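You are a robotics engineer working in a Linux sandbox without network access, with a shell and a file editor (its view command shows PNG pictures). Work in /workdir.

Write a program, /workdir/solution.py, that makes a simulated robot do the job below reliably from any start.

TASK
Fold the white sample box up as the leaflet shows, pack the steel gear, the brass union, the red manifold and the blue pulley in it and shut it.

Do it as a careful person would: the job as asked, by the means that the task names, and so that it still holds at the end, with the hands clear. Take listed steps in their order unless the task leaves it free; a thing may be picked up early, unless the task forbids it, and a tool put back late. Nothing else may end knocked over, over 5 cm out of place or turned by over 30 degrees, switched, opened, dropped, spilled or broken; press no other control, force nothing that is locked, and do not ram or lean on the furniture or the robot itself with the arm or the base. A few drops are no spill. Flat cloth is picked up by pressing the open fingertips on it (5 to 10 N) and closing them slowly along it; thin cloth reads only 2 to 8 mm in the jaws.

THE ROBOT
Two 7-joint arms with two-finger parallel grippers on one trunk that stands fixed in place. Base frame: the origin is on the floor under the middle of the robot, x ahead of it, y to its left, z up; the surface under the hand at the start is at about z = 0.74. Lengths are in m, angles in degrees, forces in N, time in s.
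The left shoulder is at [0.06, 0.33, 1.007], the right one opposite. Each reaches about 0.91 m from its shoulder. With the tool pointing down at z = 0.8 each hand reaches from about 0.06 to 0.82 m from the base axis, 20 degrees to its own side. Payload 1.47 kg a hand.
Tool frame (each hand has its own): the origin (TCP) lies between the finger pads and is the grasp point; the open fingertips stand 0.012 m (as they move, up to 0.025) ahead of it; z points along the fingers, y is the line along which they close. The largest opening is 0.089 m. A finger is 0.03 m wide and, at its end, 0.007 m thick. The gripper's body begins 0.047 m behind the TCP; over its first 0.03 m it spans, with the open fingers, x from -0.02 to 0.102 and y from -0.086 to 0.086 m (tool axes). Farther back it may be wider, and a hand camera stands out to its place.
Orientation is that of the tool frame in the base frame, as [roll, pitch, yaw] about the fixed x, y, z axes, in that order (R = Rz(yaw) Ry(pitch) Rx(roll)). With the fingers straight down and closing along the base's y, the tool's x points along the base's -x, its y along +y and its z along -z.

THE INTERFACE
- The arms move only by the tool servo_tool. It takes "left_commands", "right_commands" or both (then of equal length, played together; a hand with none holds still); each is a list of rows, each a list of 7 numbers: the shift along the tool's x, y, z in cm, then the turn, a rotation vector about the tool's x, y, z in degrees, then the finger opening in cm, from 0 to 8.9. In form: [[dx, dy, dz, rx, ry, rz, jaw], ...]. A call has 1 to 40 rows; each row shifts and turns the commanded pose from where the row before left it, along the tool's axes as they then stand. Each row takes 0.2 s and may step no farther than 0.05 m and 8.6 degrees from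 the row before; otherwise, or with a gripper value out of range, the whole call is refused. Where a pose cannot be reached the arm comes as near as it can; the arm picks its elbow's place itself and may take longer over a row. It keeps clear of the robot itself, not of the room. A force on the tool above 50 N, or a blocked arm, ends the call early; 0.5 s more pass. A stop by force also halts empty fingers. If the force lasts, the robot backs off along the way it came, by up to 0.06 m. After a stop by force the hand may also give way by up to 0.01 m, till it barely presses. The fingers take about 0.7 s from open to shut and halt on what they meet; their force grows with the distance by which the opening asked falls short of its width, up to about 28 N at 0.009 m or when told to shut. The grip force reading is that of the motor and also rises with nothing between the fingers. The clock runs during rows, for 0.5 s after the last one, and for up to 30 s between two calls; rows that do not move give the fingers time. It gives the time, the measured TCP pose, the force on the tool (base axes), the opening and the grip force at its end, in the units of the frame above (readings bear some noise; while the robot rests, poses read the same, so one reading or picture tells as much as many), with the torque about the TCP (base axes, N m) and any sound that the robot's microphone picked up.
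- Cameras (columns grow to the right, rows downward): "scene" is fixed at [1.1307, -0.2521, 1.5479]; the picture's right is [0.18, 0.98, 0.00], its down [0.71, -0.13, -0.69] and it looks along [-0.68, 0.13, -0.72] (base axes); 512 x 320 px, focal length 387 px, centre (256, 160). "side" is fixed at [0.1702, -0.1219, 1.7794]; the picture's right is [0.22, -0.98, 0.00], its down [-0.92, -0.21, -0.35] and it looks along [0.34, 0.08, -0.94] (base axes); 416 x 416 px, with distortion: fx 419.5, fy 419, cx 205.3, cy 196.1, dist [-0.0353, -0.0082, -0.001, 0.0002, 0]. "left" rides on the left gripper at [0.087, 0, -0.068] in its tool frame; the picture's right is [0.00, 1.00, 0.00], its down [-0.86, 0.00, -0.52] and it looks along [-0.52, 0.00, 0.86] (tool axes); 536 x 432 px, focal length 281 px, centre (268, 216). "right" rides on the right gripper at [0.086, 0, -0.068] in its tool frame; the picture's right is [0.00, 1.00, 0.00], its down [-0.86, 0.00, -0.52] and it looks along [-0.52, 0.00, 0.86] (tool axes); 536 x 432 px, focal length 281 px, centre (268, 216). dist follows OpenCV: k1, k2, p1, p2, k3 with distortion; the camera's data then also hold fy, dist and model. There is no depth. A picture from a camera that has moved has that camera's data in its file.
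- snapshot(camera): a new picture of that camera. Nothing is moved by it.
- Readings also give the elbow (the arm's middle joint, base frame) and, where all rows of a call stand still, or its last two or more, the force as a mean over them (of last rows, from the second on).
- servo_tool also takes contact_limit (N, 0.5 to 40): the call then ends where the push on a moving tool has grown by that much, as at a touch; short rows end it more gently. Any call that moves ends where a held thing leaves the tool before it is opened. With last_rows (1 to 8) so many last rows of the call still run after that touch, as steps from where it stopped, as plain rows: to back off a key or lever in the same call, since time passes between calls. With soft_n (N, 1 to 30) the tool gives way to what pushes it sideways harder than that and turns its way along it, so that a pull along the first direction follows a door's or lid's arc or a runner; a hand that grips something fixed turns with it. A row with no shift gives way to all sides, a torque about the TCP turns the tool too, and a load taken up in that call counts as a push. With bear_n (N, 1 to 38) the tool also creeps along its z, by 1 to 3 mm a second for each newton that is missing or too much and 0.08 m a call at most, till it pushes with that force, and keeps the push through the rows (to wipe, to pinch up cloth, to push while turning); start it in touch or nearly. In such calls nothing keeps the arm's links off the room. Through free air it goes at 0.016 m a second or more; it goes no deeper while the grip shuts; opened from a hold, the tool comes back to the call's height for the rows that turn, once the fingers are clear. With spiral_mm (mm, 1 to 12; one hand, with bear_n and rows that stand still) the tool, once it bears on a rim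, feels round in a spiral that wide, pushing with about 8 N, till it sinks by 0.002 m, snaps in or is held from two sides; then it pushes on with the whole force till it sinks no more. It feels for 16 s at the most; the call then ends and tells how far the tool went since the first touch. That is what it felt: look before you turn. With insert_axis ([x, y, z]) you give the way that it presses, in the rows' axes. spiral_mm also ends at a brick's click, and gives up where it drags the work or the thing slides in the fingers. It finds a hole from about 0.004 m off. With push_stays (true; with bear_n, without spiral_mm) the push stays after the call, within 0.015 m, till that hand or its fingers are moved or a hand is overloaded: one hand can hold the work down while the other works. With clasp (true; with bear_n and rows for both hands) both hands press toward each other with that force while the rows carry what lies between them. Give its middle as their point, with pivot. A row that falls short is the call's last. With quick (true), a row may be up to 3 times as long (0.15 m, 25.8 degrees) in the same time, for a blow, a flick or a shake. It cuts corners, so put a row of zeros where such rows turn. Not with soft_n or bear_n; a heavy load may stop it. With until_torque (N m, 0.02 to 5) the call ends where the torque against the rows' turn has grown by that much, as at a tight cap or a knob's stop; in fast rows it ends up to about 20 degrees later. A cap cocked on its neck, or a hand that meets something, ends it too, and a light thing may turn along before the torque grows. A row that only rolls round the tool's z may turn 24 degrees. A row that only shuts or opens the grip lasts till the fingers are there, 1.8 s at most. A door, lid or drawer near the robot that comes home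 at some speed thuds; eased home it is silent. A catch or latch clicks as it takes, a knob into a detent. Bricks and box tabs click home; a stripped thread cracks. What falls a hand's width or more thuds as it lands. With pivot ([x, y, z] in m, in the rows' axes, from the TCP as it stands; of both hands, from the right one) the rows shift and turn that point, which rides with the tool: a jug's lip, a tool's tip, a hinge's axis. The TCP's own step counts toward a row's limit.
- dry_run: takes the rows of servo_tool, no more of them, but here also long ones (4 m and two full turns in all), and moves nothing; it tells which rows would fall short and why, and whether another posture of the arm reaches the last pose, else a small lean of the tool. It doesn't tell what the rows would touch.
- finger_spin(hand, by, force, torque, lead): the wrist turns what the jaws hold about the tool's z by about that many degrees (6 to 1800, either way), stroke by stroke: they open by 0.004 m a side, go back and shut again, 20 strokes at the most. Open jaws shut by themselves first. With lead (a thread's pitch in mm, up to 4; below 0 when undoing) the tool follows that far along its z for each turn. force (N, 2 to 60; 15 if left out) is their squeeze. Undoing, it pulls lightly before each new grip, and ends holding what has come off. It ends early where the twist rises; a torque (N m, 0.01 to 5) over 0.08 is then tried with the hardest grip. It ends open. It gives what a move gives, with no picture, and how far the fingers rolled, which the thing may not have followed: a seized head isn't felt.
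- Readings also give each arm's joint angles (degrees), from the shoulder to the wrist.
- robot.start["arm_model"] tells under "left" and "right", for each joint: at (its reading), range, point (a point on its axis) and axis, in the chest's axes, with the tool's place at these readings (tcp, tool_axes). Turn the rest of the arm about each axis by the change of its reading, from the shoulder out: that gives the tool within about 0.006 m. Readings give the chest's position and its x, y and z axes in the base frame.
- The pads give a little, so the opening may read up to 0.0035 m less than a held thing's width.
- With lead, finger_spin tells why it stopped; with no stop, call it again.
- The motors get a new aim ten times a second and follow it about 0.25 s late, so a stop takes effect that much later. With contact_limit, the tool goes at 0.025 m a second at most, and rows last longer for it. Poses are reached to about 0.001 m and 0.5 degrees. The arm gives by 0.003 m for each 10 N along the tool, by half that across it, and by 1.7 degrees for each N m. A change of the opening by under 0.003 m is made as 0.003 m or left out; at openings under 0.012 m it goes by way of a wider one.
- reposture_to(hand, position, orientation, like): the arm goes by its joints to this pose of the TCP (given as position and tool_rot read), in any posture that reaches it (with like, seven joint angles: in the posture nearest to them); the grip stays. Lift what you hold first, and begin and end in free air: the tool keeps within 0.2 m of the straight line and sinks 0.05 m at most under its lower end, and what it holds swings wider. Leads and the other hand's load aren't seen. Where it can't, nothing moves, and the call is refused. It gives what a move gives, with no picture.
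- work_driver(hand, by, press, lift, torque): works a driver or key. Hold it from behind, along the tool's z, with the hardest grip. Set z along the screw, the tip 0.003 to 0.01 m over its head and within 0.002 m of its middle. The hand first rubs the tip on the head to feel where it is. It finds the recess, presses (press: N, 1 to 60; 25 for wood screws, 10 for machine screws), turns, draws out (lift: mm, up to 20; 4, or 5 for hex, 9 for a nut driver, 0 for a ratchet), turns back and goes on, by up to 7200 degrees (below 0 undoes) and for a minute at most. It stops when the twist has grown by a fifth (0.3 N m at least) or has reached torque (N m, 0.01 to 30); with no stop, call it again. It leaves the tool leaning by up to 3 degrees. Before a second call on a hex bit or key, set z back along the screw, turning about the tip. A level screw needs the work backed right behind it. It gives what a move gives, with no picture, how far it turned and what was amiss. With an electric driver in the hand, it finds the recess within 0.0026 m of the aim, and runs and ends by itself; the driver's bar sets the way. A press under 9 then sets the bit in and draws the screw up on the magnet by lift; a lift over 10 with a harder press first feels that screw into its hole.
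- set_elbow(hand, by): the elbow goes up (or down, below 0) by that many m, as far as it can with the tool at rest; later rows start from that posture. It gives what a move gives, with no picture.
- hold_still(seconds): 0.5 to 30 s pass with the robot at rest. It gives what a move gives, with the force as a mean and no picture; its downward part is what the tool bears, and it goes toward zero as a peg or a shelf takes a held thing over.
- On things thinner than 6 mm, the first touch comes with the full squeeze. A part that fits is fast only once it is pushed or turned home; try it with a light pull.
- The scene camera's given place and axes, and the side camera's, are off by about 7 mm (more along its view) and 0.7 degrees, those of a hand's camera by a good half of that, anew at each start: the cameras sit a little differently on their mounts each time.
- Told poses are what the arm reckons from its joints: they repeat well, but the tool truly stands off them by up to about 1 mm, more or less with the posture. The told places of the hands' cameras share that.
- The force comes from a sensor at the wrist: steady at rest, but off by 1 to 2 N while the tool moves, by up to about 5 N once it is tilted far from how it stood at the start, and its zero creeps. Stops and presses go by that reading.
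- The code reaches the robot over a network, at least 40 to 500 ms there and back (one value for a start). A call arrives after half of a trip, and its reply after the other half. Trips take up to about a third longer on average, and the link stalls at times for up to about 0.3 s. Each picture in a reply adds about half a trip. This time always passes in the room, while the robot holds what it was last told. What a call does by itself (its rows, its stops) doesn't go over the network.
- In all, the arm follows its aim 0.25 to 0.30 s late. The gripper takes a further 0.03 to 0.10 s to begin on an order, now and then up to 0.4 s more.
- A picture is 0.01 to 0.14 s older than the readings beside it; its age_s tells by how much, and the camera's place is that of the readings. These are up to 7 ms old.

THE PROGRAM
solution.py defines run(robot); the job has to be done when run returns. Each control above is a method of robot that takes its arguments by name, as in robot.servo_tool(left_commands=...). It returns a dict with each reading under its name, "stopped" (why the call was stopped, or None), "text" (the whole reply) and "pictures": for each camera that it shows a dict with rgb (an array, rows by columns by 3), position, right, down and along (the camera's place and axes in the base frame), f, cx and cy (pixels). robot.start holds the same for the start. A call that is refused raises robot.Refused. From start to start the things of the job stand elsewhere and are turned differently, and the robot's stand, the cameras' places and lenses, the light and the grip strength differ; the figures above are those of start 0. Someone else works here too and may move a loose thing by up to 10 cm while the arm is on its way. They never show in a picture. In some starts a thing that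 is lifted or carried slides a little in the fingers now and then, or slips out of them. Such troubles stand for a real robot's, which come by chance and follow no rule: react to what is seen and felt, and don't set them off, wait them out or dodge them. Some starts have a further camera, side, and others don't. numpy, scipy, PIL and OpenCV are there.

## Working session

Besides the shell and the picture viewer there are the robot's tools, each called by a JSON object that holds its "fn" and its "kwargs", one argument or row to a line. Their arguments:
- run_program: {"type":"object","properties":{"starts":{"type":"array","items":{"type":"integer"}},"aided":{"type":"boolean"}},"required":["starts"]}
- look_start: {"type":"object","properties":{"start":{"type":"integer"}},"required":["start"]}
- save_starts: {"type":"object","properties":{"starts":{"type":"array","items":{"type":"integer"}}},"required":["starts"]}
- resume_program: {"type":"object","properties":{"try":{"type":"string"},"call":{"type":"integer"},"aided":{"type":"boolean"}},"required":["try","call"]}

Start 0 reads:
time: 0.0
left_position: [0.4627, 0.0192, 0.9975]
left_tool_rot: [180.0, 0.0, 180.0]
left_ft_force: [0.0, 0.0, 0.0]
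left_wrist_torque: [0.0, 0.0, 0.0]
left_width: 0.0887
left_finger_force: 0.1
left_joint angles: [24.5, 6.5, 13.9, 104.3, -1.7, 69.4, -141.1]
left_elbow: [0.1309, 0.2841, 1.292]
right_position: [0.4126, -0.4805, 1.0797]
right_tool_rot: [180.0, 0.0, 180.0]
right_ft_force: [0.0, 0.0, 0.0]
right_wrist_torque: [0.0, 0.0, 0.0]
right_width: 0.0887
right_finger_force: 0.0
right_joint angles: [-74.8, -26.1, 40.6, 116.5, 16.8, 84.2, 141.1]
right_elbow: [0.0691, -0.2308, 1.288]
chest position: [-0.0003, 0.0002, 1.007]
chest axes: [[1.0, -0.0002, 0.0], [0.0002, 1.0, 0.0], [0.0, 0.0, 1.0]]
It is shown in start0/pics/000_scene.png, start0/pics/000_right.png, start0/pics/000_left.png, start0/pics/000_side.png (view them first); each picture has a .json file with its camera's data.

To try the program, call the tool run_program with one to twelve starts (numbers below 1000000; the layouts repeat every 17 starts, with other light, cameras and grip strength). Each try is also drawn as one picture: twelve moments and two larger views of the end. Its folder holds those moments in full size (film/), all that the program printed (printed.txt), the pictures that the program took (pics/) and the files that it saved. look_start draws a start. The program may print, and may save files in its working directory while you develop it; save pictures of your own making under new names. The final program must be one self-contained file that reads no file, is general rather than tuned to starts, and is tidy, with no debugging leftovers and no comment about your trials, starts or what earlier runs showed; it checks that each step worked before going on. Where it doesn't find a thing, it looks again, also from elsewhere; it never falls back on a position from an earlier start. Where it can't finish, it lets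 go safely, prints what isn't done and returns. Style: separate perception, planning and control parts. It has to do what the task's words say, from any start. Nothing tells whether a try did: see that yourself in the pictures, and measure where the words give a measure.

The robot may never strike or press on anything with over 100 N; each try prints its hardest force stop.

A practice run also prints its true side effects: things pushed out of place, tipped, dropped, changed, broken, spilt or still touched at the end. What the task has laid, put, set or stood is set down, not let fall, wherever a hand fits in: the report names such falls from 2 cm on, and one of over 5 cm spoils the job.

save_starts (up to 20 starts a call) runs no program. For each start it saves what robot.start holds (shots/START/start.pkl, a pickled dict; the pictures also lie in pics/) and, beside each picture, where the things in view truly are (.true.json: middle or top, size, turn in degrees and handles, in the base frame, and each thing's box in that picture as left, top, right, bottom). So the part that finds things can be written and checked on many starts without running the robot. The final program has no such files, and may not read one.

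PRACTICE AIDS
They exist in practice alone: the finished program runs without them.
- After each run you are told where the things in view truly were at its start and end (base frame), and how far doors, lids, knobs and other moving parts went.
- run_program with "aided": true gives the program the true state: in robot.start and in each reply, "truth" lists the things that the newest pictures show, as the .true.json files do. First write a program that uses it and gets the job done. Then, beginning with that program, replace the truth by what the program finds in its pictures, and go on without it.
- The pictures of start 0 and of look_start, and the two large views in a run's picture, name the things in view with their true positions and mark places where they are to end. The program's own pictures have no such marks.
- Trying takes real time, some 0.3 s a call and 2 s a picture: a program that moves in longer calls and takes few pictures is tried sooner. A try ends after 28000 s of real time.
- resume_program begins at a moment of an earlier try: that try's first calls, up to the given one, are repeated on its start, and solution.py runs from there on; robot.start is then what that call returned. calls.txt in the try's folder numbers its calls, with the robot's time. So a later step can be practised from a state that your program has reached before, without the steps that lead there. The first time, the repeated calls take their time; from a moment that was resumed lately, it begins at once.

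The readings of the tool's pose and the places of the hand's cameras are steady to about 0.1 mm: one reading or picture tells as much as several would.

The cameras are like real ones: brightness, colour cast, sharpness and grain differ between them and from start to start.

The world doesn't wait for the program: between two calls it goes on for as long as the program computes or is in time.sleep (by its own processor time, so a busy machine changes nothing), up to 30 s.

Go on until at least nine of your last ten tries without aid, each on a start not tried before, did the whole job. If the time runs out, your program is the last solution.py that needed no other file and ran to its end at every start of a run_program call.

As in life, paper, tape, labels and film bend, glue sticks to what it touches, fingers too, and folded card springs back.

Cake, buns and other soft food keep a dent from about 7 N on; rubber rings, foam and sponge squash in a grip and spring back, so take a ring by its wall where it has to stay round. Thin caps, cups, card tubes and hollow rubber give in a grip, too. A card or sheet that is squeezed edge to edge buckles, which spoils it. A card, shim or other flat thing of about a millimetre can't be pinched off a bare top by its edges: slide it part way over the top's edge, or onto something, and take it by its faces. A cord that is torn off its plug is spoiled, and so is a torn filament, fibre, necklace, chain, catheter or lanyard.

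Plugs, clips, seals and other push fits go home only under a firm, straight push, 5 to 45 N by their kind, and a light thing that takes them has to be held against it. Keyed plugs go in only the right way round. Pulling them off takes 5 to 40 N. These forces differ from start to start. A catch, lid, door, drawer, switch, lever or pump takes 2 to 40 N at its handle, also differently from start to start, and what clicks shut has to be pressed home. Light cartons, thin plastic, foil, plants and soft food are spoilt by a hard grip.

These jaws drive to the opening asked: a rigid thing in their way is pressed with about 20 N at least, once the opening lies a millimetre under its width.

```bash
cd /workdir && ls -laR . | head -60 && nproc && free -g && python3 -c "import sys; print(sys.version)"; pip list 2>/dev/null
```

```text
.:
total 16
drwxr-xr-x  4 agent agent 4096 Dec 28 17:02 .
drwxr-xr-x 22 root  root  4096 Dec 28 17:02 ..
drwxr-xr-x  2 agent agent 4096 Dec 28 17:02 pics
drwxr-xr-x  3 agent agent 4096 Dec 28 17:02 start0

./pics:
total 8
drwxr-xr-x 2 agent agent 4096 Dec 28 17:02 .
drwxr-xr-x 4 agent agent 4096 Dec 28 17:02 ..

./start0:
total 12
drwxr-xr-x 3 agent agent 4096 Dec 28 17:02 .
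drwxr-xr-x 4 agent agent 4096 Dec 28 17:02 ..
drwxr-xr-x 2 agent agent 4096 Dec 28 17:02 pics

./start0/pics:
total 1124
drwxr-xr-x 2 agent agent   4096 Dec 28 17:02 .
drwxr-xr-x 3 agent agent   4096 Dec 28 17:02 ..
-rw-r--r-- 1 agent agent    196 Jan  1  1970 000_left.json
-rw-r--r-- 1 agent agent 354584 Jan  1  1970 000_left.png
-rw-r--r-- 1 agent agent    196 Jan  1  1970 000_right.json
-rw-r--r-- 1 agent agent 258482 Jan  1  1970 000_right.png
-rw-r--r-- 1 agent agent    197 Jan  1  1970 000_scene.json
-rw-r--r-- 1 agent agent 257916 Jan  1  1970 000_scene.png
-rw-r--r-- 1 agent agent    277 Jan  1  1970 000_side.json
-rw-r--r-- 1 agent agent 247213 Jan  1  1970 000_side.png
2
               total        used        free      shared  buff/cache   available
Mem:               3           0           3           0           0           3
Swap:              0           0           0
3.13.15 (main, Aug  5 2026, 12:25:43) [GCC 15.3.0]
```

View /workdir/start0/pics/000_scene.png

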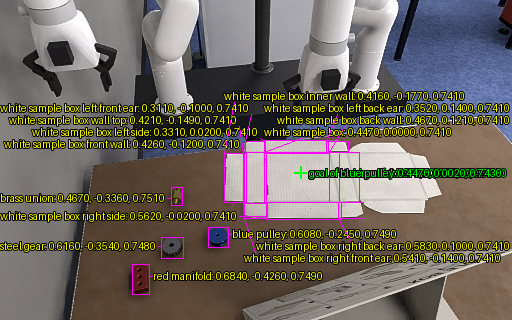

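View /workdir/start0/pics/000_right.png

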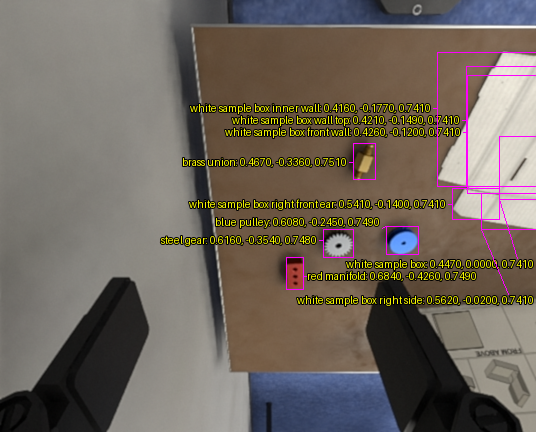

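View /workdir/start0/pics/000_left.png

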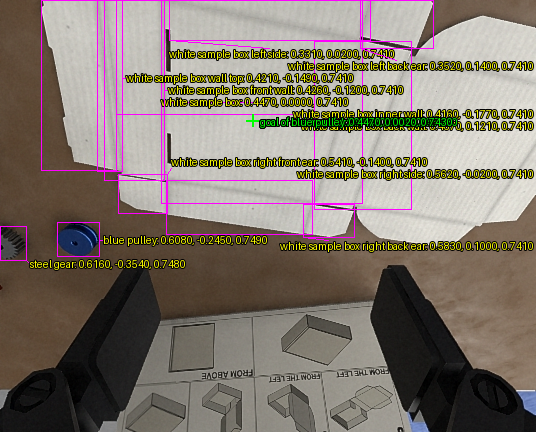

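View /workdir/start0/pics/000_side.png

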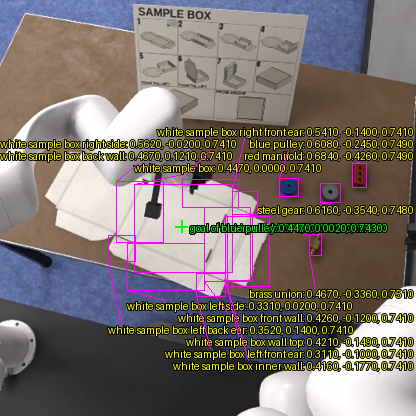

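{"fn": "save_starts", "kwargs": {
  "starts": [0,1,2,3,4,5,6,7,8,9,10,11,12,13,14,15,16]
}}

```text
shots/0: start.pkl, pics/000_scene.true.json, pics/000_right.true.json, pics/000_left.true.json, pics/000_side.true.json
shots/1: start.pkl, pics/000_scene.true.json, pics/000_right.true.json, pics/000_left.true.json, pics/000_side.true.json
shots/2: start.pkl, pics/000_scene.true.json, pics/000_right.true.json, pics/000_left.true.json, pics/000_side.true.json
shots/3: start.pkl, pics/000_scene.true.json, pics/000_right.true.json, pics/000_left.true.json, pics/000_side.true.json
shots/4: start.pkl, pics/000_scene.true.json, pics/000_right.true.json, pics/000_left.true.json, pics/000_side.true.json
shots/5: start.pkl, pics/000_scene.true.json, pics/000_right.true.json, pics/000_left.true.json, pics/000_side.true.json
shots/6: start.pkl, pics/000_scene.true.json, pics/000_right.true.json, pics/000_left.true.json, pics/000_side.true.json
shots/7: start.pkl, pics/000_scene.true.json, pics/000_right.true.json, pics/000_left.true.json, pics/000_side.true.json
shots/8: start.pkl, pics/000_scene.true.json, pics/000_right.true.json, pics/000_left.true.json, pics/000_side.true.json
shots/9: start.pkl, pics/000_scene.true.json, pics/000_right.true.json, pics/000_left.true.json, pics/000_side.true.json
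shots/10: start.pkl, pics/000_scene.true.json, pics/000_right.true.json, pics/000_left.true.json, pics/000_side.true.json
shots/11: start.pkl, pics/000_scene.true.json, pics/000_right.true.json, pics/000_left.true.json, pics/000_side.true.json
shots/12: start.pkl, pics/000_scene.true.json, pics/000_right.true.json, pics/000_left.true.json, pics/000_side.true.json
shots/13: start.pkl, pics/000_scene.true.json, pics/000_right.true.json, pics/000_left.true.json, pics/000_side.true.json
shots/14: start.pkl, pics/000_scene.true.json, pics/000_right.true.json, pics/000_left.true.json, pics/000_side.true.json
shots/15: start.pkl, pics/000_scene.true.json, pics/000_right.true.json, pics/000_left.true.json, pics/000_side.true.json
shots/16: start.pkl, pics/000_scene.true.json, pics/000_right.true.json, pics/000_left.true.json, pics/000_side.true.json
```

```bash
cd /workdir && cat start0/pics/*.json; python3 -c "
import numpy, scipy, cv2, PIL
print(numpy.__version__, scipy.__version__, cv2.__version__, PIL.__version__)
try:
    import matplotlib; print(matplotlib.__version__)
except Exception as e: print(e)
"
```

```text
{"position": [0.3757, 0.0196, 1.0659], "right": [0.0002, 1.0, 0.0001], "down": [0.8553, -0.0002, 0.5181], "along": [0.5181, -0.0001, -0.8553], "f": 281.0, "cx": 268.0, "cy": 216.0, "age_s": 0.045}{"position": [0.3264, -0.4807, 1.1476], "right": [0.0009, 1.0, 0.0009], "down": [0.8553, -0.0013, 0.5182], "along": [0.5182, 0.0002, -0.8553], "f": 281.0, "cx": 268.0, "cy": 216.0, "age_s": 0.052}{"position": [1.1307, -0.2521, 1.5479], "right": [0.183, 0.9831, 0.0], "down": [0.7114, -0.1324, -0.6902], "along": [-0.6786, 0.1263, -0.7236], "f": 386.9, "cx": 256.0, "cy": 160.0, "age_s": 0.072}{"position": [0.1702, -0.1219, 1.7794], "right": [0.2216, -0.9751, 0.0], "down":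 [-0.9151, -0.2079, -0.3456], "along": [0.337, 0.0766, -0.9384], "f": 419.5, "cx": 205.3, "cy": 196.1, "fy": 419.0, "dist": [-0.0353, -0.0082, -0.001, 0.0002, 0], "model": "radial", "age_s": 0.101}2.3.5 1.16.1 4.12.0 12.3.0
No module named 'matplotlib'
```

```bash
cd /workdir && ls shots/0 shots/0/pics; cat shots/0/pics/000_scene.true.json; echo; python3 -c "
import pickle
d=pickle.load(open('shots/0/start.pkl','rb'))
for k,v in d.items():
    if k=='pictures':
        for c,p in v.items(): print(c,{kk:(vv if kk!='rgb' else vv.shape) for kk,vv in p.items()})
    else: print(k,':',v)
"
```

```text
shots/0:
pics
start.pkl

shots/0/pics:
000_left.json
000_left.png
000_left.true.json
000_right.json
000_right.png
000_right.true.json
000_scene.json
000_scene.png
000_scene.true.json
000_side.json
000_side.png
000_side.true.json
{"time_s": 0.0, "things": [{"name": "white sample box", "centre": [0.447, 0.0, 0.741], "size": [0.183, 0.193, 0.003], "yaw": -10.0, "tilt": 0, "foot_top_z": [0.74, 0.743], "box": [264, 152, 339, 202]}, {"name": "steel gear", "centre": [0.616, -0.354, 0.748], "size": [0.047, 0.047, 0.016], "yaw": -10.0, "tilt": 0, "foot_top_z": [0.74, 0.756], "box": [161, 237, 183, 258]}, {"name": "white sample box inside", "top": [0.447, 0.002, 0.743], "size": [0.156, 0.156], "yaw": -10.0}, {"name": "brass union", "centre": [0.467, -0.336, 0.751], "size": [0.052, 0.025, 0.022], "yaw": -12.0, "tilt": 0, "foot_top_z": [0.74, 0.762], "box": [171, 187, 182, 205]}, {"name": "red manifold", "centre": [0.684, -0.426, 0.749], "size": [0.06, 0.03, 0.018], "yaw": 4.0, "tilt": 0, "foot_top_z": [0.74, 0.758], "box": [132, 264, 149, 294]}, {"name": "blue pulley", "centre": [0.608, -0.245, 0.749], "size": [0.046, 0.044, 0.018], "yaw": -15.0, "tilt": 0, "foot_top_z": [0.74, 0.758], "box":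 [208, 227, 228, 247]}, {"name": "white sample box back wall", "centre": [0.467, 0.121, 0.741], "moves": "turns", "axis": [0.99, -0.17, 0.0], "pivot": [0.463, 0.096, 0.741], "now": -0.0, "shut_open": [90.0, 0.0], "box": [329, 152, 359, 202]}, {"name": "white sample box right side", "centre": [0.562, -0.02, 0.741], "moves": "turns", "axis": [-0.17, -0.99, 0.0], "pivot": [0.537, -0.015, 0.741], "now": 0.0, "shut_open": [90.0, 0.0], "box": [266, 202, 341, 219]}, {"name": "white sample box left side", "centre": [0.331, 0.02, 0.741], "moves": "turns", "axis": [0.17, 0.99, 0.0], "pivot": [0.357, 0.016, 0.741], "now": 0.0, "shut_open": [90.0, 0.0], "box": [264, 140, 328, 153]}, {"name": "white sample box front wall", "centre": [0.426, -0.12, 0.741], "moves": "turns", "axis": [-0.99, 0.17, 0.0], "pivot": [0.43, -0.095, 0.741], "now": -0.0, "shut_open": [90.0, 0.0], "box": [246, 152, 266, 203]}, {"name": "white sample box right back ear", "centre": [0.583, 0.1, 0.741], "handles": [[0.582, 0.123, 0.741]], "moves": "turns", "axis": [0.99, -0.17, 0.0], "pivot": [0.579, 0.072, 0.741], "now": 0.0, "shut_open": [90.0, 0.0], "box": [338, 202, 363, 218]}, {"name": "white sample box left back ear", "centre": [0.352, 0.14, 0.741], "handles": [[0.366, 0.16, 0.741]], "moves": "turns", "axis": [0.99, -0.17, 0.0], "pivot": [0.347, 0.112, 0.741], "now": 0.0, "shut_open": [90.0, 0.0], "box": [326, 141, 348, 152]}, {"name": "white sample box wall top", "centre": [0.421, -0.149, 0.741], "moves": "turns", "axis": [-0.99, 0.17, 0.0], "pivot": [0.422, -0.145, 0.741], "now": -0.0, "shut_open": [90.0, 0.0], "box": [243, 153, 246, 202]}, {"name": "white sample box right front ear", "centre": [0.541, -0.14, 0.741], "handles": [[0.533, -0.162, 0.741]], "moves": "turns", "axis": [-0.99, 0.17, 0.0], "pivot":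 [0.547, -0.111, 0.741], "now": -0.0, "shut_open": [90.0, 0.0], "box": [244, 203, 267, 218]}, {"name": "white sample box left front ear", "centre": [0.311, -0.1, 0.741], "handles": [[0.317, -0.124, 0.741]], "moves": "turns", "axis": [-0.99, 0.17, 0.0], "pivot": [0.315, -0.071, 0.741], "now": -0.0, "shut_open": [90.0, 0.0], "box": [245, 141, 265, 152]}, {"name": "white sample box inner wall", "centre": [0.416, -0.177, 0.741], "handles": [[0.413, -0.193, 0.741]], "moves": "turns", "axis": [-0.99, 0.17, 0.0], "pivot": [0.42, -0.152, 0.741], "now": -0.0, "shut_open": [90.0, 0.0], "box": [224, 153, 244, 202]}]}
stopped : None
text : time: 0.0
left_position: [0.4627, 0.0192, 0.9975]
left_tool_rot: [180.0, 0.0, 180.0]
left_ft_force: [0.0, 0.0, 0.0]
left_wrist_torque: [0.0, 0.0, 0.0]
left_width: 0.0887
left_finger_force: 0.1
left_joint angles: [24.5, 6.5, 13.9, 104.3, -1.7, 69.4, -141.1]
left_elbow: [0.1309, 0.2841, 1.292]
right_position: [0.4126, -0.4805, 1.0797]
right_tool_rot: [180.0, 0.0, 180.0]
right_ft_force: [0.0, 0.0, 0.0]
right_wrist_torque: [0.0, 0.0, 0.0]
right_width: 0.0887
right_finger_force: 0.0
right_joint angles: [-74.8, -26.1, 40.6, 116.5, 16.8, 84.2, 141.1]
right_elbow: [0.0691, -0.2308, 1.288]
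chest position: [-0.0003, 0.0002, 1.007]
chest axes: [[1.0, -0.0002, 0.0], [0.0002, 1.0, 0.0], [0.0, 0.0, 1.0]]
time : 0.0
left_position : [0.4627, 0.0192, 0.9975]
left_tool_rot : [180.0, 0.0, 180.0]
left_ft_force : [0.0, 0.0, 0.0]
left_wrist_torque : [0.0, 0.0, 0.0]
left_width : 0.0887
left_finger_force : 0.1
left_joint angles : [24.5, 6.5, 13.9, 104.3, -1.7, 69.4, -141.1]
left_elbow : [0.1309, 0.2841, 1.292]
right_position : [0.4126, -0.4805, 1.0797]
right_tool_rot : [180.0, 0.0, 180.0]
right_ft_force : [0.0, 0.0, 0.0]
right_wrist_torque : [0.0, 0.0, 0.0]
right_width : 0.0887
right_finger_force : 0.0
right_joint angles : [-74.8, -26.1, 40.6, 116.5, 16.8, 84.2, 141.1]
right_elbow : [0.0691, -0.2308, 1.288]
chest position : [-0.0003, 0.0002, 1.007]
chest axes : [[1.0, -0.0002, 0.0], [0.0002, 1.0, 0.0], [0.0, 0.0, 1.0]]
scene {'position': array([ 1.1307, -0.2521,  1.5479]), 'right': array([0.183 , 0.9831, 0.    ]), 'down': array([ 0.7114, -0.1324, -0.6902]), 'along': array([-0.6786,  0.1263, -0.7236]), 'f': 386.9, 'cx': 256.0, 'cy': 160.0, 'age_s': 0.072, 'rgb': (320, 512, 3)}
right {'position': array([ 0.3264, -0.4807,  1.1476]), 'right': array([9.e-04, 1.e+00, 9.e-04]), 'down': array([ 0.8553, -0.0013,  0.5182]), 'along': array([ 5.182e-01,  2.000e-04, -8.553e-01]), 'f': 281.0, 'cx': 268.0, 'cy': 216.0, 'age_s': 0.052, 'rgb': (432, 536, 3)}
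left {'position': array([0.3757, 0.0196, 1.0659]), 'right': array([2.e-04, 1.e+00, 1.e-04]), 'down': array([ 8.553e-01, -2.000e-04,  5.181e-01]), 'along': array([ 5.181e-01, -1.000e-04, -8.553e-01]), 'f': 281.0, 'cx': 268.0, 'cy': 216.0, 'age_s': 0.045, 'rgb': (432, 536, 3)}
side {'position': array([ 0.1702, -0.1219,  1.7794]), 'right': array([ 0.2216, -0.9751,  0.    ]), 'down': array([-0.9151, -0.2079, -0.3456]), 'along': array([ 0.337 ,  0.0766, -0.9384]), 'f': 419.5, 'cx': 205.3, 'cy': 196.1, 'fy': 419.0, 'dist': array([-0.0353, -0.0082, -0.001 ,  0.0002,  0.    ]), 'model': 'radial', 'age_s': 0.101, 'rgb': (416, 416, 3)}
arm_model : {'left': {'at': [24.53, 6.52, 13.86, 104.29, -1.69, 69.36, -141.1], 'range': [[-175.0, 175.0], [-116.0, 118.0], [-175.0, 175.0], [-3.0, 181.0], [-175.0, 175.0], [-95.0, 178.0], [-175.0, 175.0]], 'point': [[0.06, 0.33, 0.0], [0.06, 0.33, 0.0], [0.0903, 0.3162, 0.2911], [0.1311, 0.2837, 0.2853], [0.4033, 0.0671, 0.2372], [0.4033, 0.0671, 0.2372], [0.4625, 0.0193, 0.1402]], 'axis': [[0.0, 0.0, -1.0], [0.4152, 0.9097, 0.0], [-0.1034, 0.0472, -0.9935], [0.6196, 0.7844, -0.0272], [-0.7285, 0.5877, 0.3521], [0.628, 0.7782, 0.0003], [-0.0005, 0.0, 1.0]], 'slides': [False, False, False, False, False, False, False], 'tcp': [0.4625, 0.0193, -0.0096], 'tool_axes': [[-1.0, -0.0001, -0.0005], [-0.0001, 1.0, 0.0], [0.0005, 0.0, -1.0]]}, 'right': {'at': [-74.83, -26.09, 40.64, 116.51, 16.77, 84.16, 141.07], 'range': [[-175.0, 175.0], [-116.0, 118.0], [-175.0, 175.0], [-3.0, 181.0], [-175.0, 175.0], [-95.0, 178.0], [-175.0, 175.0]], 'point': [[0.06, -0.33, 0.0], [0.06, -0.33, 0.0], [0.0263, -0.2056, 0.2631], [0.0686, -0.2312, 0.2807], [0.3535, -0.4329, 0.3195], [0.3535, -0.4329, 0.3195], [0.4126, -0.4806, 0.2225]], 'axis': [[0.0, 0.0, 1.0], [0.9651, 0.2617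, 0.0], [-0.1151, 0.4245, 0.8981], [0.5793, 0.7631, -0.2864], [0.7735, -0.6255, -0.1021], [0.6288, 0.7775, 0.0007], [0.0002, 0.0007, -1.0]], 'slides': [False, False, False, False, False, False, False], 'tcp': [0.4126, -0.4805, 0.0727], 'tool_axes': [[-1.0, 0.0005, -0.0002], [0.0005, 1.0, 0.0007], [0.0002, 0.0007, -1.0]]}}
```

```bash
cd /workdir && mkdir -p tmp tools && cat > tools/mont.py <<'EOF'
import sys, cv2, numpy as np
def mont(paths, cols, scale=1.0, out='/workdir/tmp/m.png', labels=True):
    ims=[]
    for p in paths:
        im=cv2.imread(p) if isinstance(p,str) else p
        if im is None: continue
        im=cv2.resize(im,None,fx=scale,fy=scale,interpolation=cv2.INTER_CUBIC if scale>1 else cv2.INTER_AREA)
        if labels and isinstance(p,str):
            cv2.putText(im,'/'.join(p.split('/')[-3:]),(3,12),cv2.FONT_HERSHEY_SIMPLEX,0.4,(0,255,255),1)
        ims.append(im)
    h=max(i.shape[0] for i in ims); w=max(i.shape[1] for i in ims)
    rows=(len(ims)+cols-1)//cols
    M=np.zeros((rows*h,cols*w,3),np.uint8)
    for k,i in enumerate(ims):
        r,c=divmod(k,cols); M[r*h:r*h+i.shape[0],c*w:c*w+i.shape[1]]=i
    cv2.imwrite(out,M)
if __name__=='__main__':
    mont(sys.argv[4:],int(sys.argv[2]),float(sys.argv[3]),sys.argv[1])
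EOF
python3 tools/mont.py tmp/m1.png 2 1.7 shots/0/pics/000_{scene,side,left,right}.png
python3 tools/mont.py tmp/m2.png 4 0.9 $(for i in $(seq 1 16); do echo shots/$i/pics/000_scene.png; done)
python3 tools/mont.py tmp/m3.png 4 1 $(for i in $(seq 1 16); do echo shots/$i/pics/000_side.png; done)
```

```text
(no output)
```

View /workdir/tmp/m1.png

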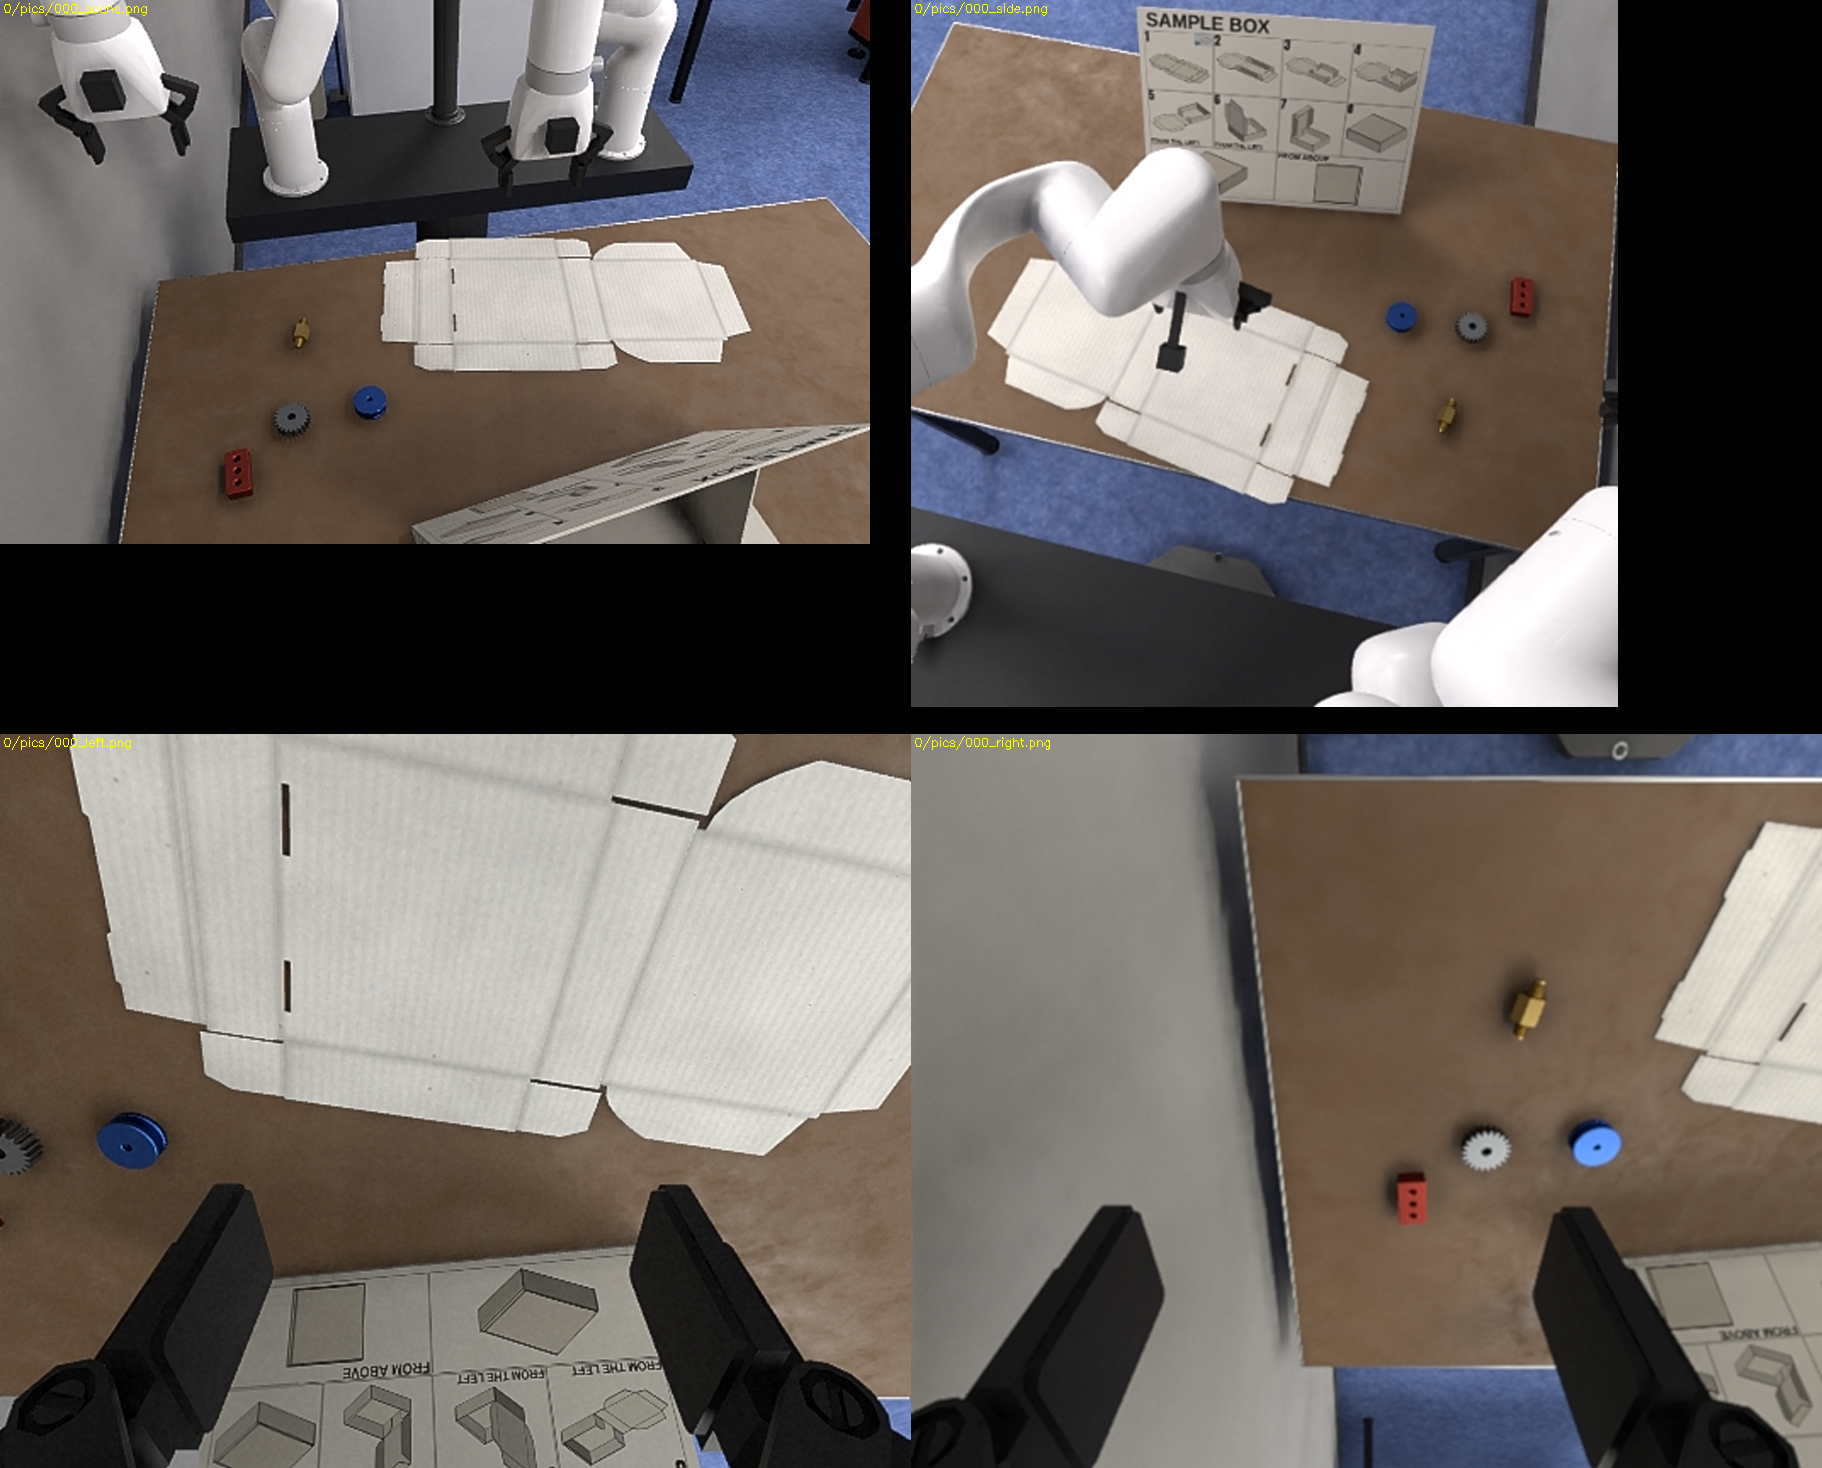

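View /workdir/tmp/m2.png

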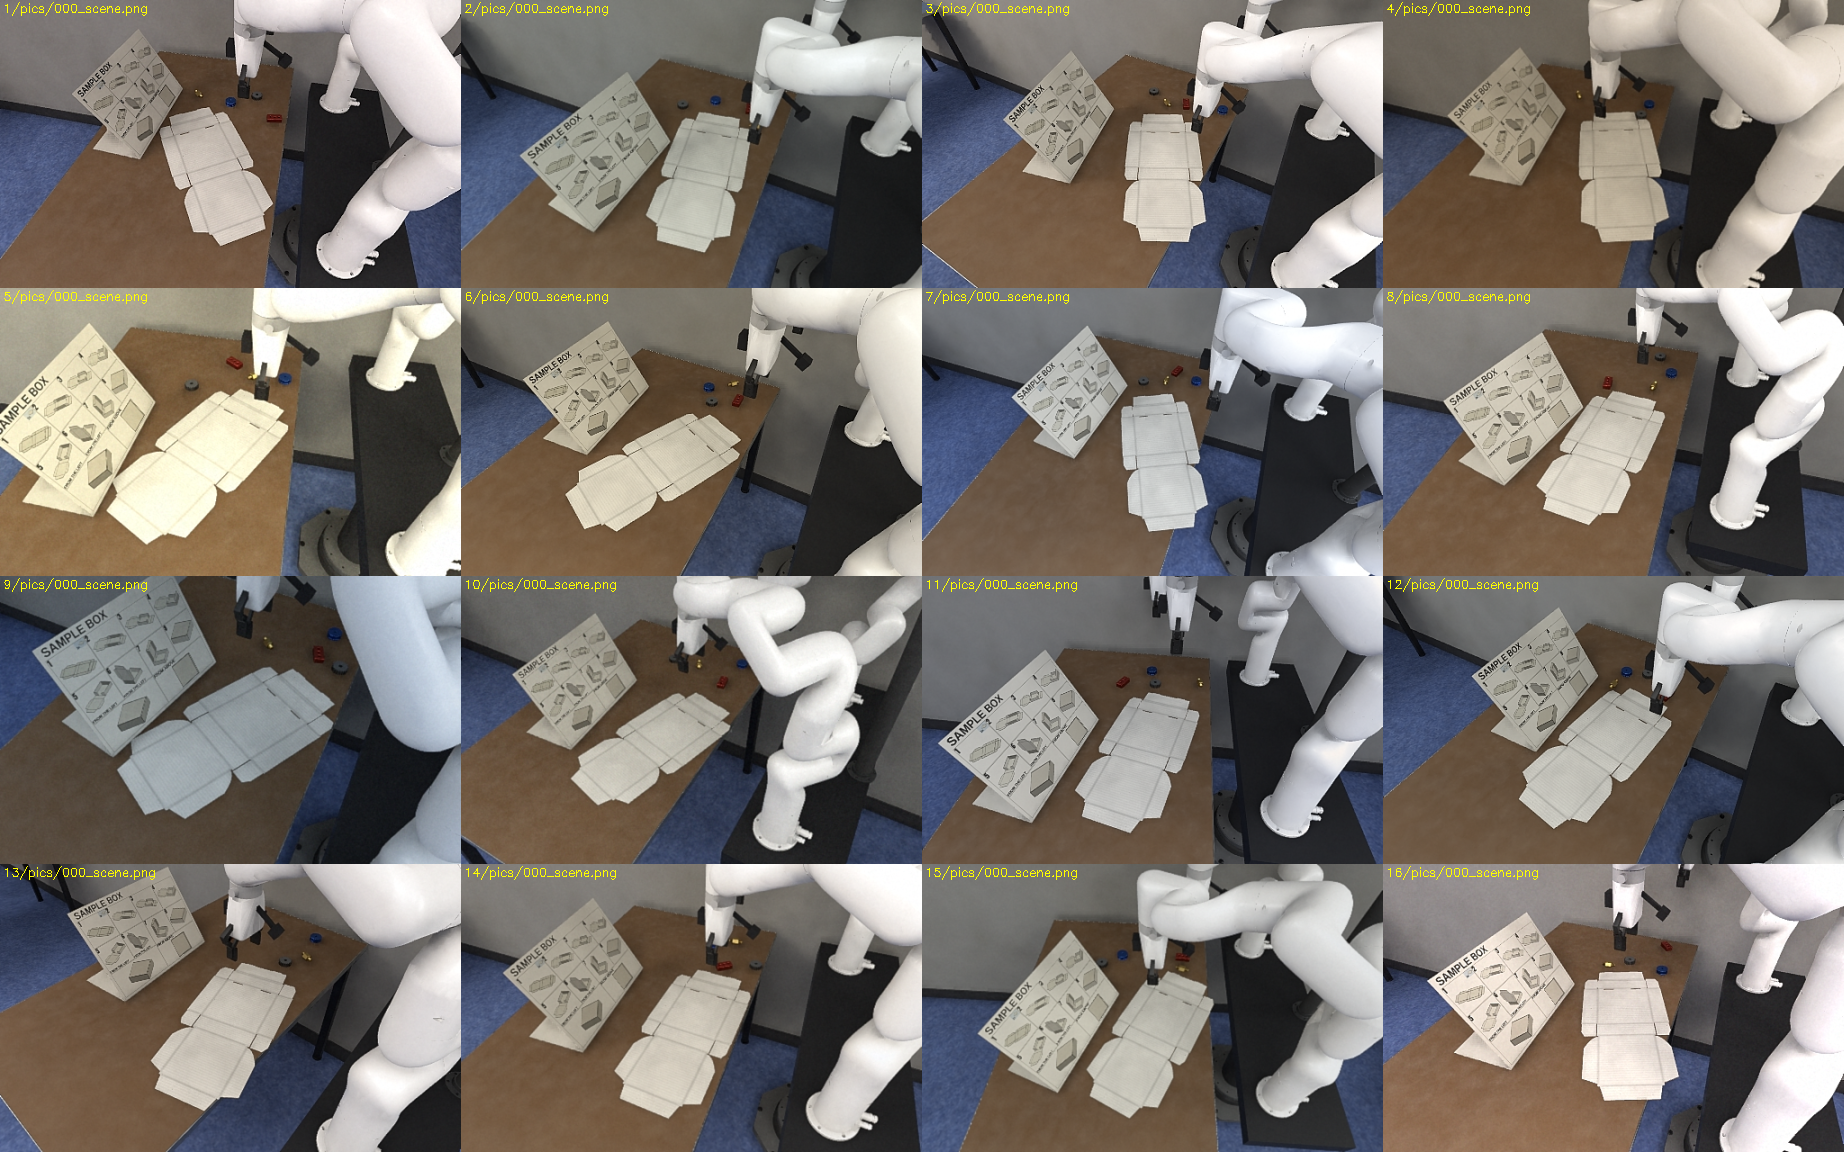

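```bash
cd /workdir && cat > tools/truths.py <<'EOF'
import json,glob,pickle,numpy as np
for s in range(17):
    T={}
    for f in glob.glob(f'shots/{s}/pics/*.true.json'):
        for t in json.load(open(f))['things']: T[t['name']]=t
    d=pickle.load(open(f'shots/{s}/start.pkl','rb'))
    b=T['white sample box']
    print(s,'box',b['centre'],b['size'],b['yaw'],'in',T['white sample box inside']['size'],'L',d['left_position'],'R',d['right_position'],list(d['pictures']), d['chest position'])
    for n in ['steel gear','brass union','red manifold','blue pulley']:
        t=T.get(n)
        if t: print('     ',n,t['centre'],t['size'],t['yaw'])
    print('     others',[n.replace('white sample box ','') for n in T if n not in ['steel gear','brass union','red manifold','blue pulley']])
EOF
python3 tools/truths.py
```

```text
0 box [0.447, 0.0, 0.741] [0.183, 0.193, 0.003] -10.0 in [0.156, 0.156] L [0.4627, 0.0192, 0.9975] R [0.4126, -0.4805, 1.0797] ['scene', 'right', 'left', 'side'] [-0.0003, 0.0002, 1.007]
      steel gear [0.616, -0.354, 0.748] [0.047, 0.047, 0.016] -10.0
      brass union [0.467, -0.336, 0.751] [0.052, 0.025, 0.022] -12.0
      red manifold [0.684, -0.426, 0.749] [0.06, 0.03, 0.018] 4.0
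      blue pulley [0.608, -0.245, 0.749] [0.046, 0.044, 0.018] -15.0
     others ['white sample box', 'inside', 'back wall', 'right side', 'left side', 'front wall', 'right back ear', 'left back ear', 'wall top', 'right front ear', 'left front ear', 'inner wall']
1 box [0.539, 0.033, 0.741] [0.183, 0.193, 0.003] 34.0 in [0.156, 0.156] L [0.3885, 0.0471, 1.0615] R [0.3661, -0.282, 1.0766] ['scene', 'right', 'left', 'side'] [-0.0002, -0.0001, 1.0069]
      steel gear [0.395, -0.298, 0.748] [0.047, 0.047, 0.016] 150.0
      brass union [0.646, -0.25, 0.751] [0.052, 0.025, 0.022] 138.0
      red manifold [0.302, -0.17, 0.749] [0.06, 0.03, 0.018] -170.0
      blue pulley [0.498, -0.231, 0.749] [0.046, 0.044, 0.018] -21.0
     others ['white sample box', 'inside', 'left back ear', 'left side', 'back wall', 'left lid wing', 'lid', 'left front ear', 'right back ear', 'front wall', 'right side', 'right lid wing']
2 box [0.628, -0.023, 0.741] [0.183, 0.193, 0.003] 11.0 in [0.156, 0.156] L [0.4586, 0.063, 1.0068] R [0.3907, -0.2474, 1.0675] ['scene', 'right', 'left', 'side'] [-0.0001, -0.0, 1.007]
      steel gear [0.832, -0.216, 0.748] [0.047, 0.047, 0.016] 59.0
      brass union [0.507, -0.219, 0.751] [0.052, 0.025, 0.022] -157.0
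      red manifold [0.563, -0.315, 0.749] [0.06, 0.03, 0.018] -76.0
      blue pulley [0.715, -0.303, 0.749] [0.046, 0.044, 0.018] -44.0
     others ['white sample box', 'inside', 'left back ear', 'left side', 'left lid wing', 'back wall', 'lid', 'left front ear', 'right back ear', 'lid flap', 'front wall', 'right lid wing']
3 box [0.591, 0.085, 0.741] [0.183, 0.193, 0.003] 28.0 in [0.156, 0.156] L [0.4471, 0.118, 0.9831] R [0.4327, -0.2773, 1.023] ['scene', 'right', 'left', 'side'] [0.0001, -0.0001, 1.007]
      steel gear [0.799, -0.221, 0.748] [0.047, 0.047, 0.016] -155.0
      brass union [0.7, -0.169, 0.751] [0.052, 0.025, 0.022] -33.0
      red manifold [0.622, -0.206, 0.749] [0.06, 0.03, 0.018] 117.0
      blue pulley [0.463, -0.246, 0.749] [0.046, 0.044, 0.018] -156.0
     others ['white sample box', 'inside', 'left back ear', 'left side', 'back wall', 'left lid wing', 'lid', 'left front ear', 'right back ear', 'front wall', 'right side', 'right lid wing']
4 box [0.446, -0.032, 0.741] [0.183, 0.193, 0.003] 21.0 in [0.156, 0.156] L [0.4592, 0.0574, 0.9965] R [0.4039, -0.3432, 1.0563] ['scene', 'right', 'left', 'side'] [-0.0, -0.0, 1.0069]
      steel gear [0.405, -0.238, 0.748] [0.047, 0.047, 0.016] -130.0
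      brass union [0.708, -0.285, 0.751] [0.052, 0.025, 0.022] -56.0
      red manifold [0.592, -0.387, 0.749] [0.06, 0.03, 0.018] -7.0
      blue pulley [0.387, -0.321, 0.749] [0.046, 0.044, 0.018] 1.0
     others ['white sample box', 'inside', 'back wall', 'right back ear', 'right side', 'lid', 'left back ear', 'right lid wing', 'left side', 'front wall', 'right front ear', 'left lid wing']
5 box [0.559, 0.054, 0.741] [0.183, 0.193, 0.003] -26.0 in [0.156, 0.156] L [0.4523, 0.0972, 0.995] R [0.4051, -0.2234, 1.0531] ['scene', 'right', 'left', 'side'] [-0.0001, 0.0, 1.0069]
      steel gear [0.712, -0.144, 0.748] [0.047, 0.047, 0.016] 33.0
      brass union [0.513, -0.237, 0.751] [0.052, 0.025, 0.022] 50.0
      red manifold [0.594, -0.3, 0.749] [0.06, 0.03, 0.018] 147.0
      blue pulley [0.405, -0.247, 0.749] [0.046, 0.044, 0.018] 106.0
     others ['white sample box', 'inside', 'left side', 'left front ear', 'left back ear', 'front wall', 'back wall', 'wall top', 'inner wall', 'right side', 'left lid wing', 'right front ear']
6 box [0.599, 0.055, 0.741] [0.183, 0.193, 0.003] -25.0 in [0.156, 0.156] L [0.3908, 0.0272, 1.0807] R [0.3755, -0.3804, 1.0658] ['scene', 'right', 'left', 'side'] [-0.0001, 0.0001, 1.007]
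      steel gear [0.618, -0.234, 0.748] [0.047, 0.047, 0.016] -103.0
      brass union [0.588, -0.387, 0.751] [0.052, 0.025, 0.022] -127.0
      red manifold [0.528, -0.29, 0.749] [0.06, 0.03, 0.018] 93.0
      blue pulley [0.669, -0.316, 0.749] [0.046, 0.044, 0.018] -5.0
     others ['white sample box', 'inside', 'left front ear', 'left side', 'front wall', 'wall top', 'inner wall', 'left back ear', 'back wall', 'right front ear']
7 box [0.574, -0.013, 0.741] [0.183, 0.193, 0.003] 26.0 in [0.156, 0.156] L [0.3889, 0.0463, 1.0815] R [0.422, -0.4177, 1.0393] ['scene', 'right', 'left', 'side'] [-0.0001, 0.0001, 1.0071]
      steel gear [0.734, -0.262, 0.748] [0.047, 0.047, 0.016] -72.0
      brass union [0.637, -0.296, 0.751] [0.052, 0.025, 0.022] -88.0
      red manifold [0.609, -0.378, 0.749] [0.06, 0.03, 0.018] 74.0
      blue pulley [0.507, -0.343, 0.749] [0.046, 0.044, 0.018] -134.0
     others ['white sample box', 'inside', 'left back ear', 'left lid wing', 'left side', 'back wall', 'lid', 'left front ear', 'right back ear', 'lid flap', 'right lid wing', 'right side']
8 box [0.469, 0.109, 0.741] [0.183, 0.193, 0.003] -6.0 in [0.156, 0.156] L [0.3843, 0.0761, 1.0557] R [0.4337, -0.3524, 0.9818] ['scene', 'right', 'left', 'side'] [-0.0, 0.0001, 1.007]
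      steel gear [0.403, -0.376, 0.748] [0.047, 0.047, 0.016] -107.0
      brass union [0.388, -0.163, 0.751] [0.052, 0.025, 0.022] -96.0
      red manifold [0.565, -0.138, 0.749] [0.06, 0.03, 0.018] 96.0
      blue pulley [0.338, -0.272, 0.749] [0.046, 0.044, 0.018] -23.0
     others ['white sample box', 'inside', 'left side', 'left front ear', 'front wall', 'wall top', 'inner wall', 'left back ear', 'back wall', 'right side', 'right front ear', 'right back ear']
9 box [0.441, 0.005, 0.741] [0.183, 0.193, 0.003] -27.0 in [0.156, 0.156] L [0.4623, 0.0231, 1.0662] R [0.4336, -0.472, 1.0479] ['scene', 'right', 'left', 'side'] [0.0, -0.0, 1.0071]
      steel gear [0.3, -0.278, 0.748] [0.047, 0.047, 0.016] -75.0
      brass union [0.532, -0.279, 0.751] [0.052, 0.025, 0.022] 138.0
      red manifold [0.376, -0.305, 0.749] [0.06, 0.03, 0.018] -67.0
      blue pulley [0.361, -0.423, 0.749] [0.046, 0.044, 0.018] -14.0
     others ['white sample box', 'inside', 'back wall', 'right side', 'left side', 'right back ear', 'front wall', 'left back ear', 'wall top', 'right front ear', 'left front ear', 'inner wall']
10 box [0.515, 0.129, 0.741] [0.183, 0.193, 0.003] -15.0 in [0.156, 0.156] L [0.4474, 0.1172, 1.0515] R [0.3432, -0.1891, 0.9864] ['scene', 'right', 'left', 'side'] [0.0002, 0.0, 1.0069]
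      steel gear [0.734, -0.241, 0.748] [0.047, 0.047, 0.016] -74.0
      brass union [0.619, -0.251, 0.751] [0.052, 0.025, 0.022] 117.0
      red manifold [0.48, -0.192, 0.749] [0.06, 0.03, 0.018] -81.0
      blue pulley [0.464, -0.348, 0.749] [0.046, 0.044, 0.018] -131.0
     others ['white sample box', 'inside', 'inner wall', 'left side', 'wall top', 'left front ear', 'front wall', 'left back ear', 'back wall', 'right side', 'right front ear', 'right back ear']
11 box [0.458, 0.055, 0.741] [0.183, 0.193, 0.003] -12.0 in [0.156, 0.156] L [0.3897, 0.0354, 1.0823] R [0.4933, -0.3907, 0.9935] ['scene', 'right', 'left', 'side'] [0.0, -0.0001, 1.007]
      steel gear [0.481, -0.219, 0.748] [0.047, 0.047, 0.016] -174.0
      brass union [0.295, -0.245, 0.751] [0.052, 0.025, 0.022] 102.0
      red manifold [0.617, -0.21, 0.749] [0.06, 0.03, 0.018] -114.0
      blue pulley [0.507, -0.312, 0.749] [0.046, 0.044, 0.018] 7.0
     others ['white sample box', 'inside', 'left side', 'left front ear', 'front wall', 'wall top', 'inner wall', 'left back ear', 'back wall', 'right side', 'right front ear', 'right back ear']
12 box [0.602, 0.074, 0.741] [0.183, 0.193, 0.003] -8.0 in [0.156, 0.156] L [0.4522, 0.0985, 0.9957] R [0.4214, -0.1907, 1.0426] ['scene', 'right', 'left', 'side'] [0.0, -0.0001, 1.0071]
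      steel gear [0.63, -0.246, 0.748] [0.047, 0.047, 0.016] 160.0
      brass union [0.723, -0.12, 0.751] [0.052, 0.025, 0.022] -92.0
      red manifold [0.516, -0.173, 0.749] [0.06, 0.03, 0.018] 79.0
      blue pulley [0.713, -0.215, 0.749] [0.046, 0.044, 0.018] 161.0
     others ['white sample box', 'inside', 'left side', 'left back ear', 'left front ear', 'back wall', 'front wall', 'wall top', 'inner wall', 'left lid wing', 'right side', 'lid']
13 box [0.518, 0.129, 0.741] [0.183, 0.193, 0.003] 15.0 in [0.156, 0.156] L [0.4978, 0.1519, 0.9786] R [0.4187, -0.1979, 1.0608] ['scene', 'right', 'left', 'side'] [-0.0, 0.0, 1.007]
      steel gear [0.532, -0.147, 0.748] [0.047, 0.047, 0.016] 149.0
      brass union [0.486, -0.221, 0.751] [0.052, 0.025, 0.022] -26.0
      red manifold [0.803, -0.149, 0.749] [0.06, 0.03, 0.018] 103.0
      blue pulley [0.527, -0.361, 0.749] [0.046, 0.044, 0.018] -170.0
     others ['white sample box', 'inside', 'back wall', 'left side', 'right side', 'left back ear', 'front wall', 'right back ear', 'wall top', 'left front ear', 'right front ear', 'inner wall']
14 box [0.499, 0.113, 0.741] [0.183, 0.193, 0.003] -1.0 in [0.156, 0.156] L [0.454, 0.0903, 0.9783] R [0.476, -0.2566, 0.9874] ['scene', 'right', 'left', 'side'] [-0.0, -0.0001, 1.007]
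      steel gear [0.381, -0.194, 0.748] [0.047, 0.047, 0.016] -68.0
      brass union [0.498, -0.322, 0.751] [0.052, 0.025, 0.022] -174.0
      red manifold [0.493, -0.144, 0.749] [0.06, 0.03, 0.018] 37.0
      blue pulley [0.579, -0.279, 0.749] [0.046, 0.044, 0.018] -67.0
     others ['white sample box', 'inside', 'left side', 'front wall', 'left front ear', 'wall top', 'back wall', 'inner wall', 'left back ear', 'right side', 'right front ear', 'right back ear']
15 box [0.417, 0.053, 0.741] [0.183, 0.193, 0.003] -24.0 in [0.156, 0.156] L [0.4574, 0.0718, 1.0087] R [0.3367, -0.1995, 0.9974] ['scene', 'right', 'left', 'side'] [-0.0, 0.0001, 1.007]
      steel gear [0.689, -0.192, 0.748] [0.047, 0.047, 0.016] 12.0
      brass union [0.354, -0.178, 0.751] [0.052, 0.025, 0.022] -15.0
      red manifold [0.351, -0.246, 0.749] [0.06, 0.03, 0.018] 176.0
      blue pulley [0.609, -0.244, 0.749] [0.046, 0.044, 0.018] -163.0
     others ['white sample box', 'inside', 'inner wall', 'wall top', 'right side', 'back wall', 'front wall', 'right back ear', 'right front ear', 'left side', 'left back ear', 'left front ear']
16 box [0.48, -0.027, 0.741] [0.183, 0.193, 0.003] 23.0 in [0.156, 0.156] L [0.462, 0.0281, 1.0247] R [0.4088, -0.4935, 1.0383] ['scene', 'right', 'left', 'side'] [-0.0, 0.0002, 1.0071]
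      steel gear [0.553, -0.305, 0.748] [0.047, 0.047, 0.016] 66.0
      brass union [0.623, -0.24, 0.751] [0.052, 0.025, 0.022] -169.0
      red manifold [0.437, -0.488, 0.749] [0.06, 0.03, 0.018] -50.0
      blue pulley [0.406, -0.281, 0.749] [0.046, 0.044, 0.018] -96.0
     others ['white sample box', 'inside', 'back wall', 'right side', 'right back ear', 'left side', 'left back ear', 'front wall', 'lid', 'wall top', 'right lid wing', 'right front ear']
```

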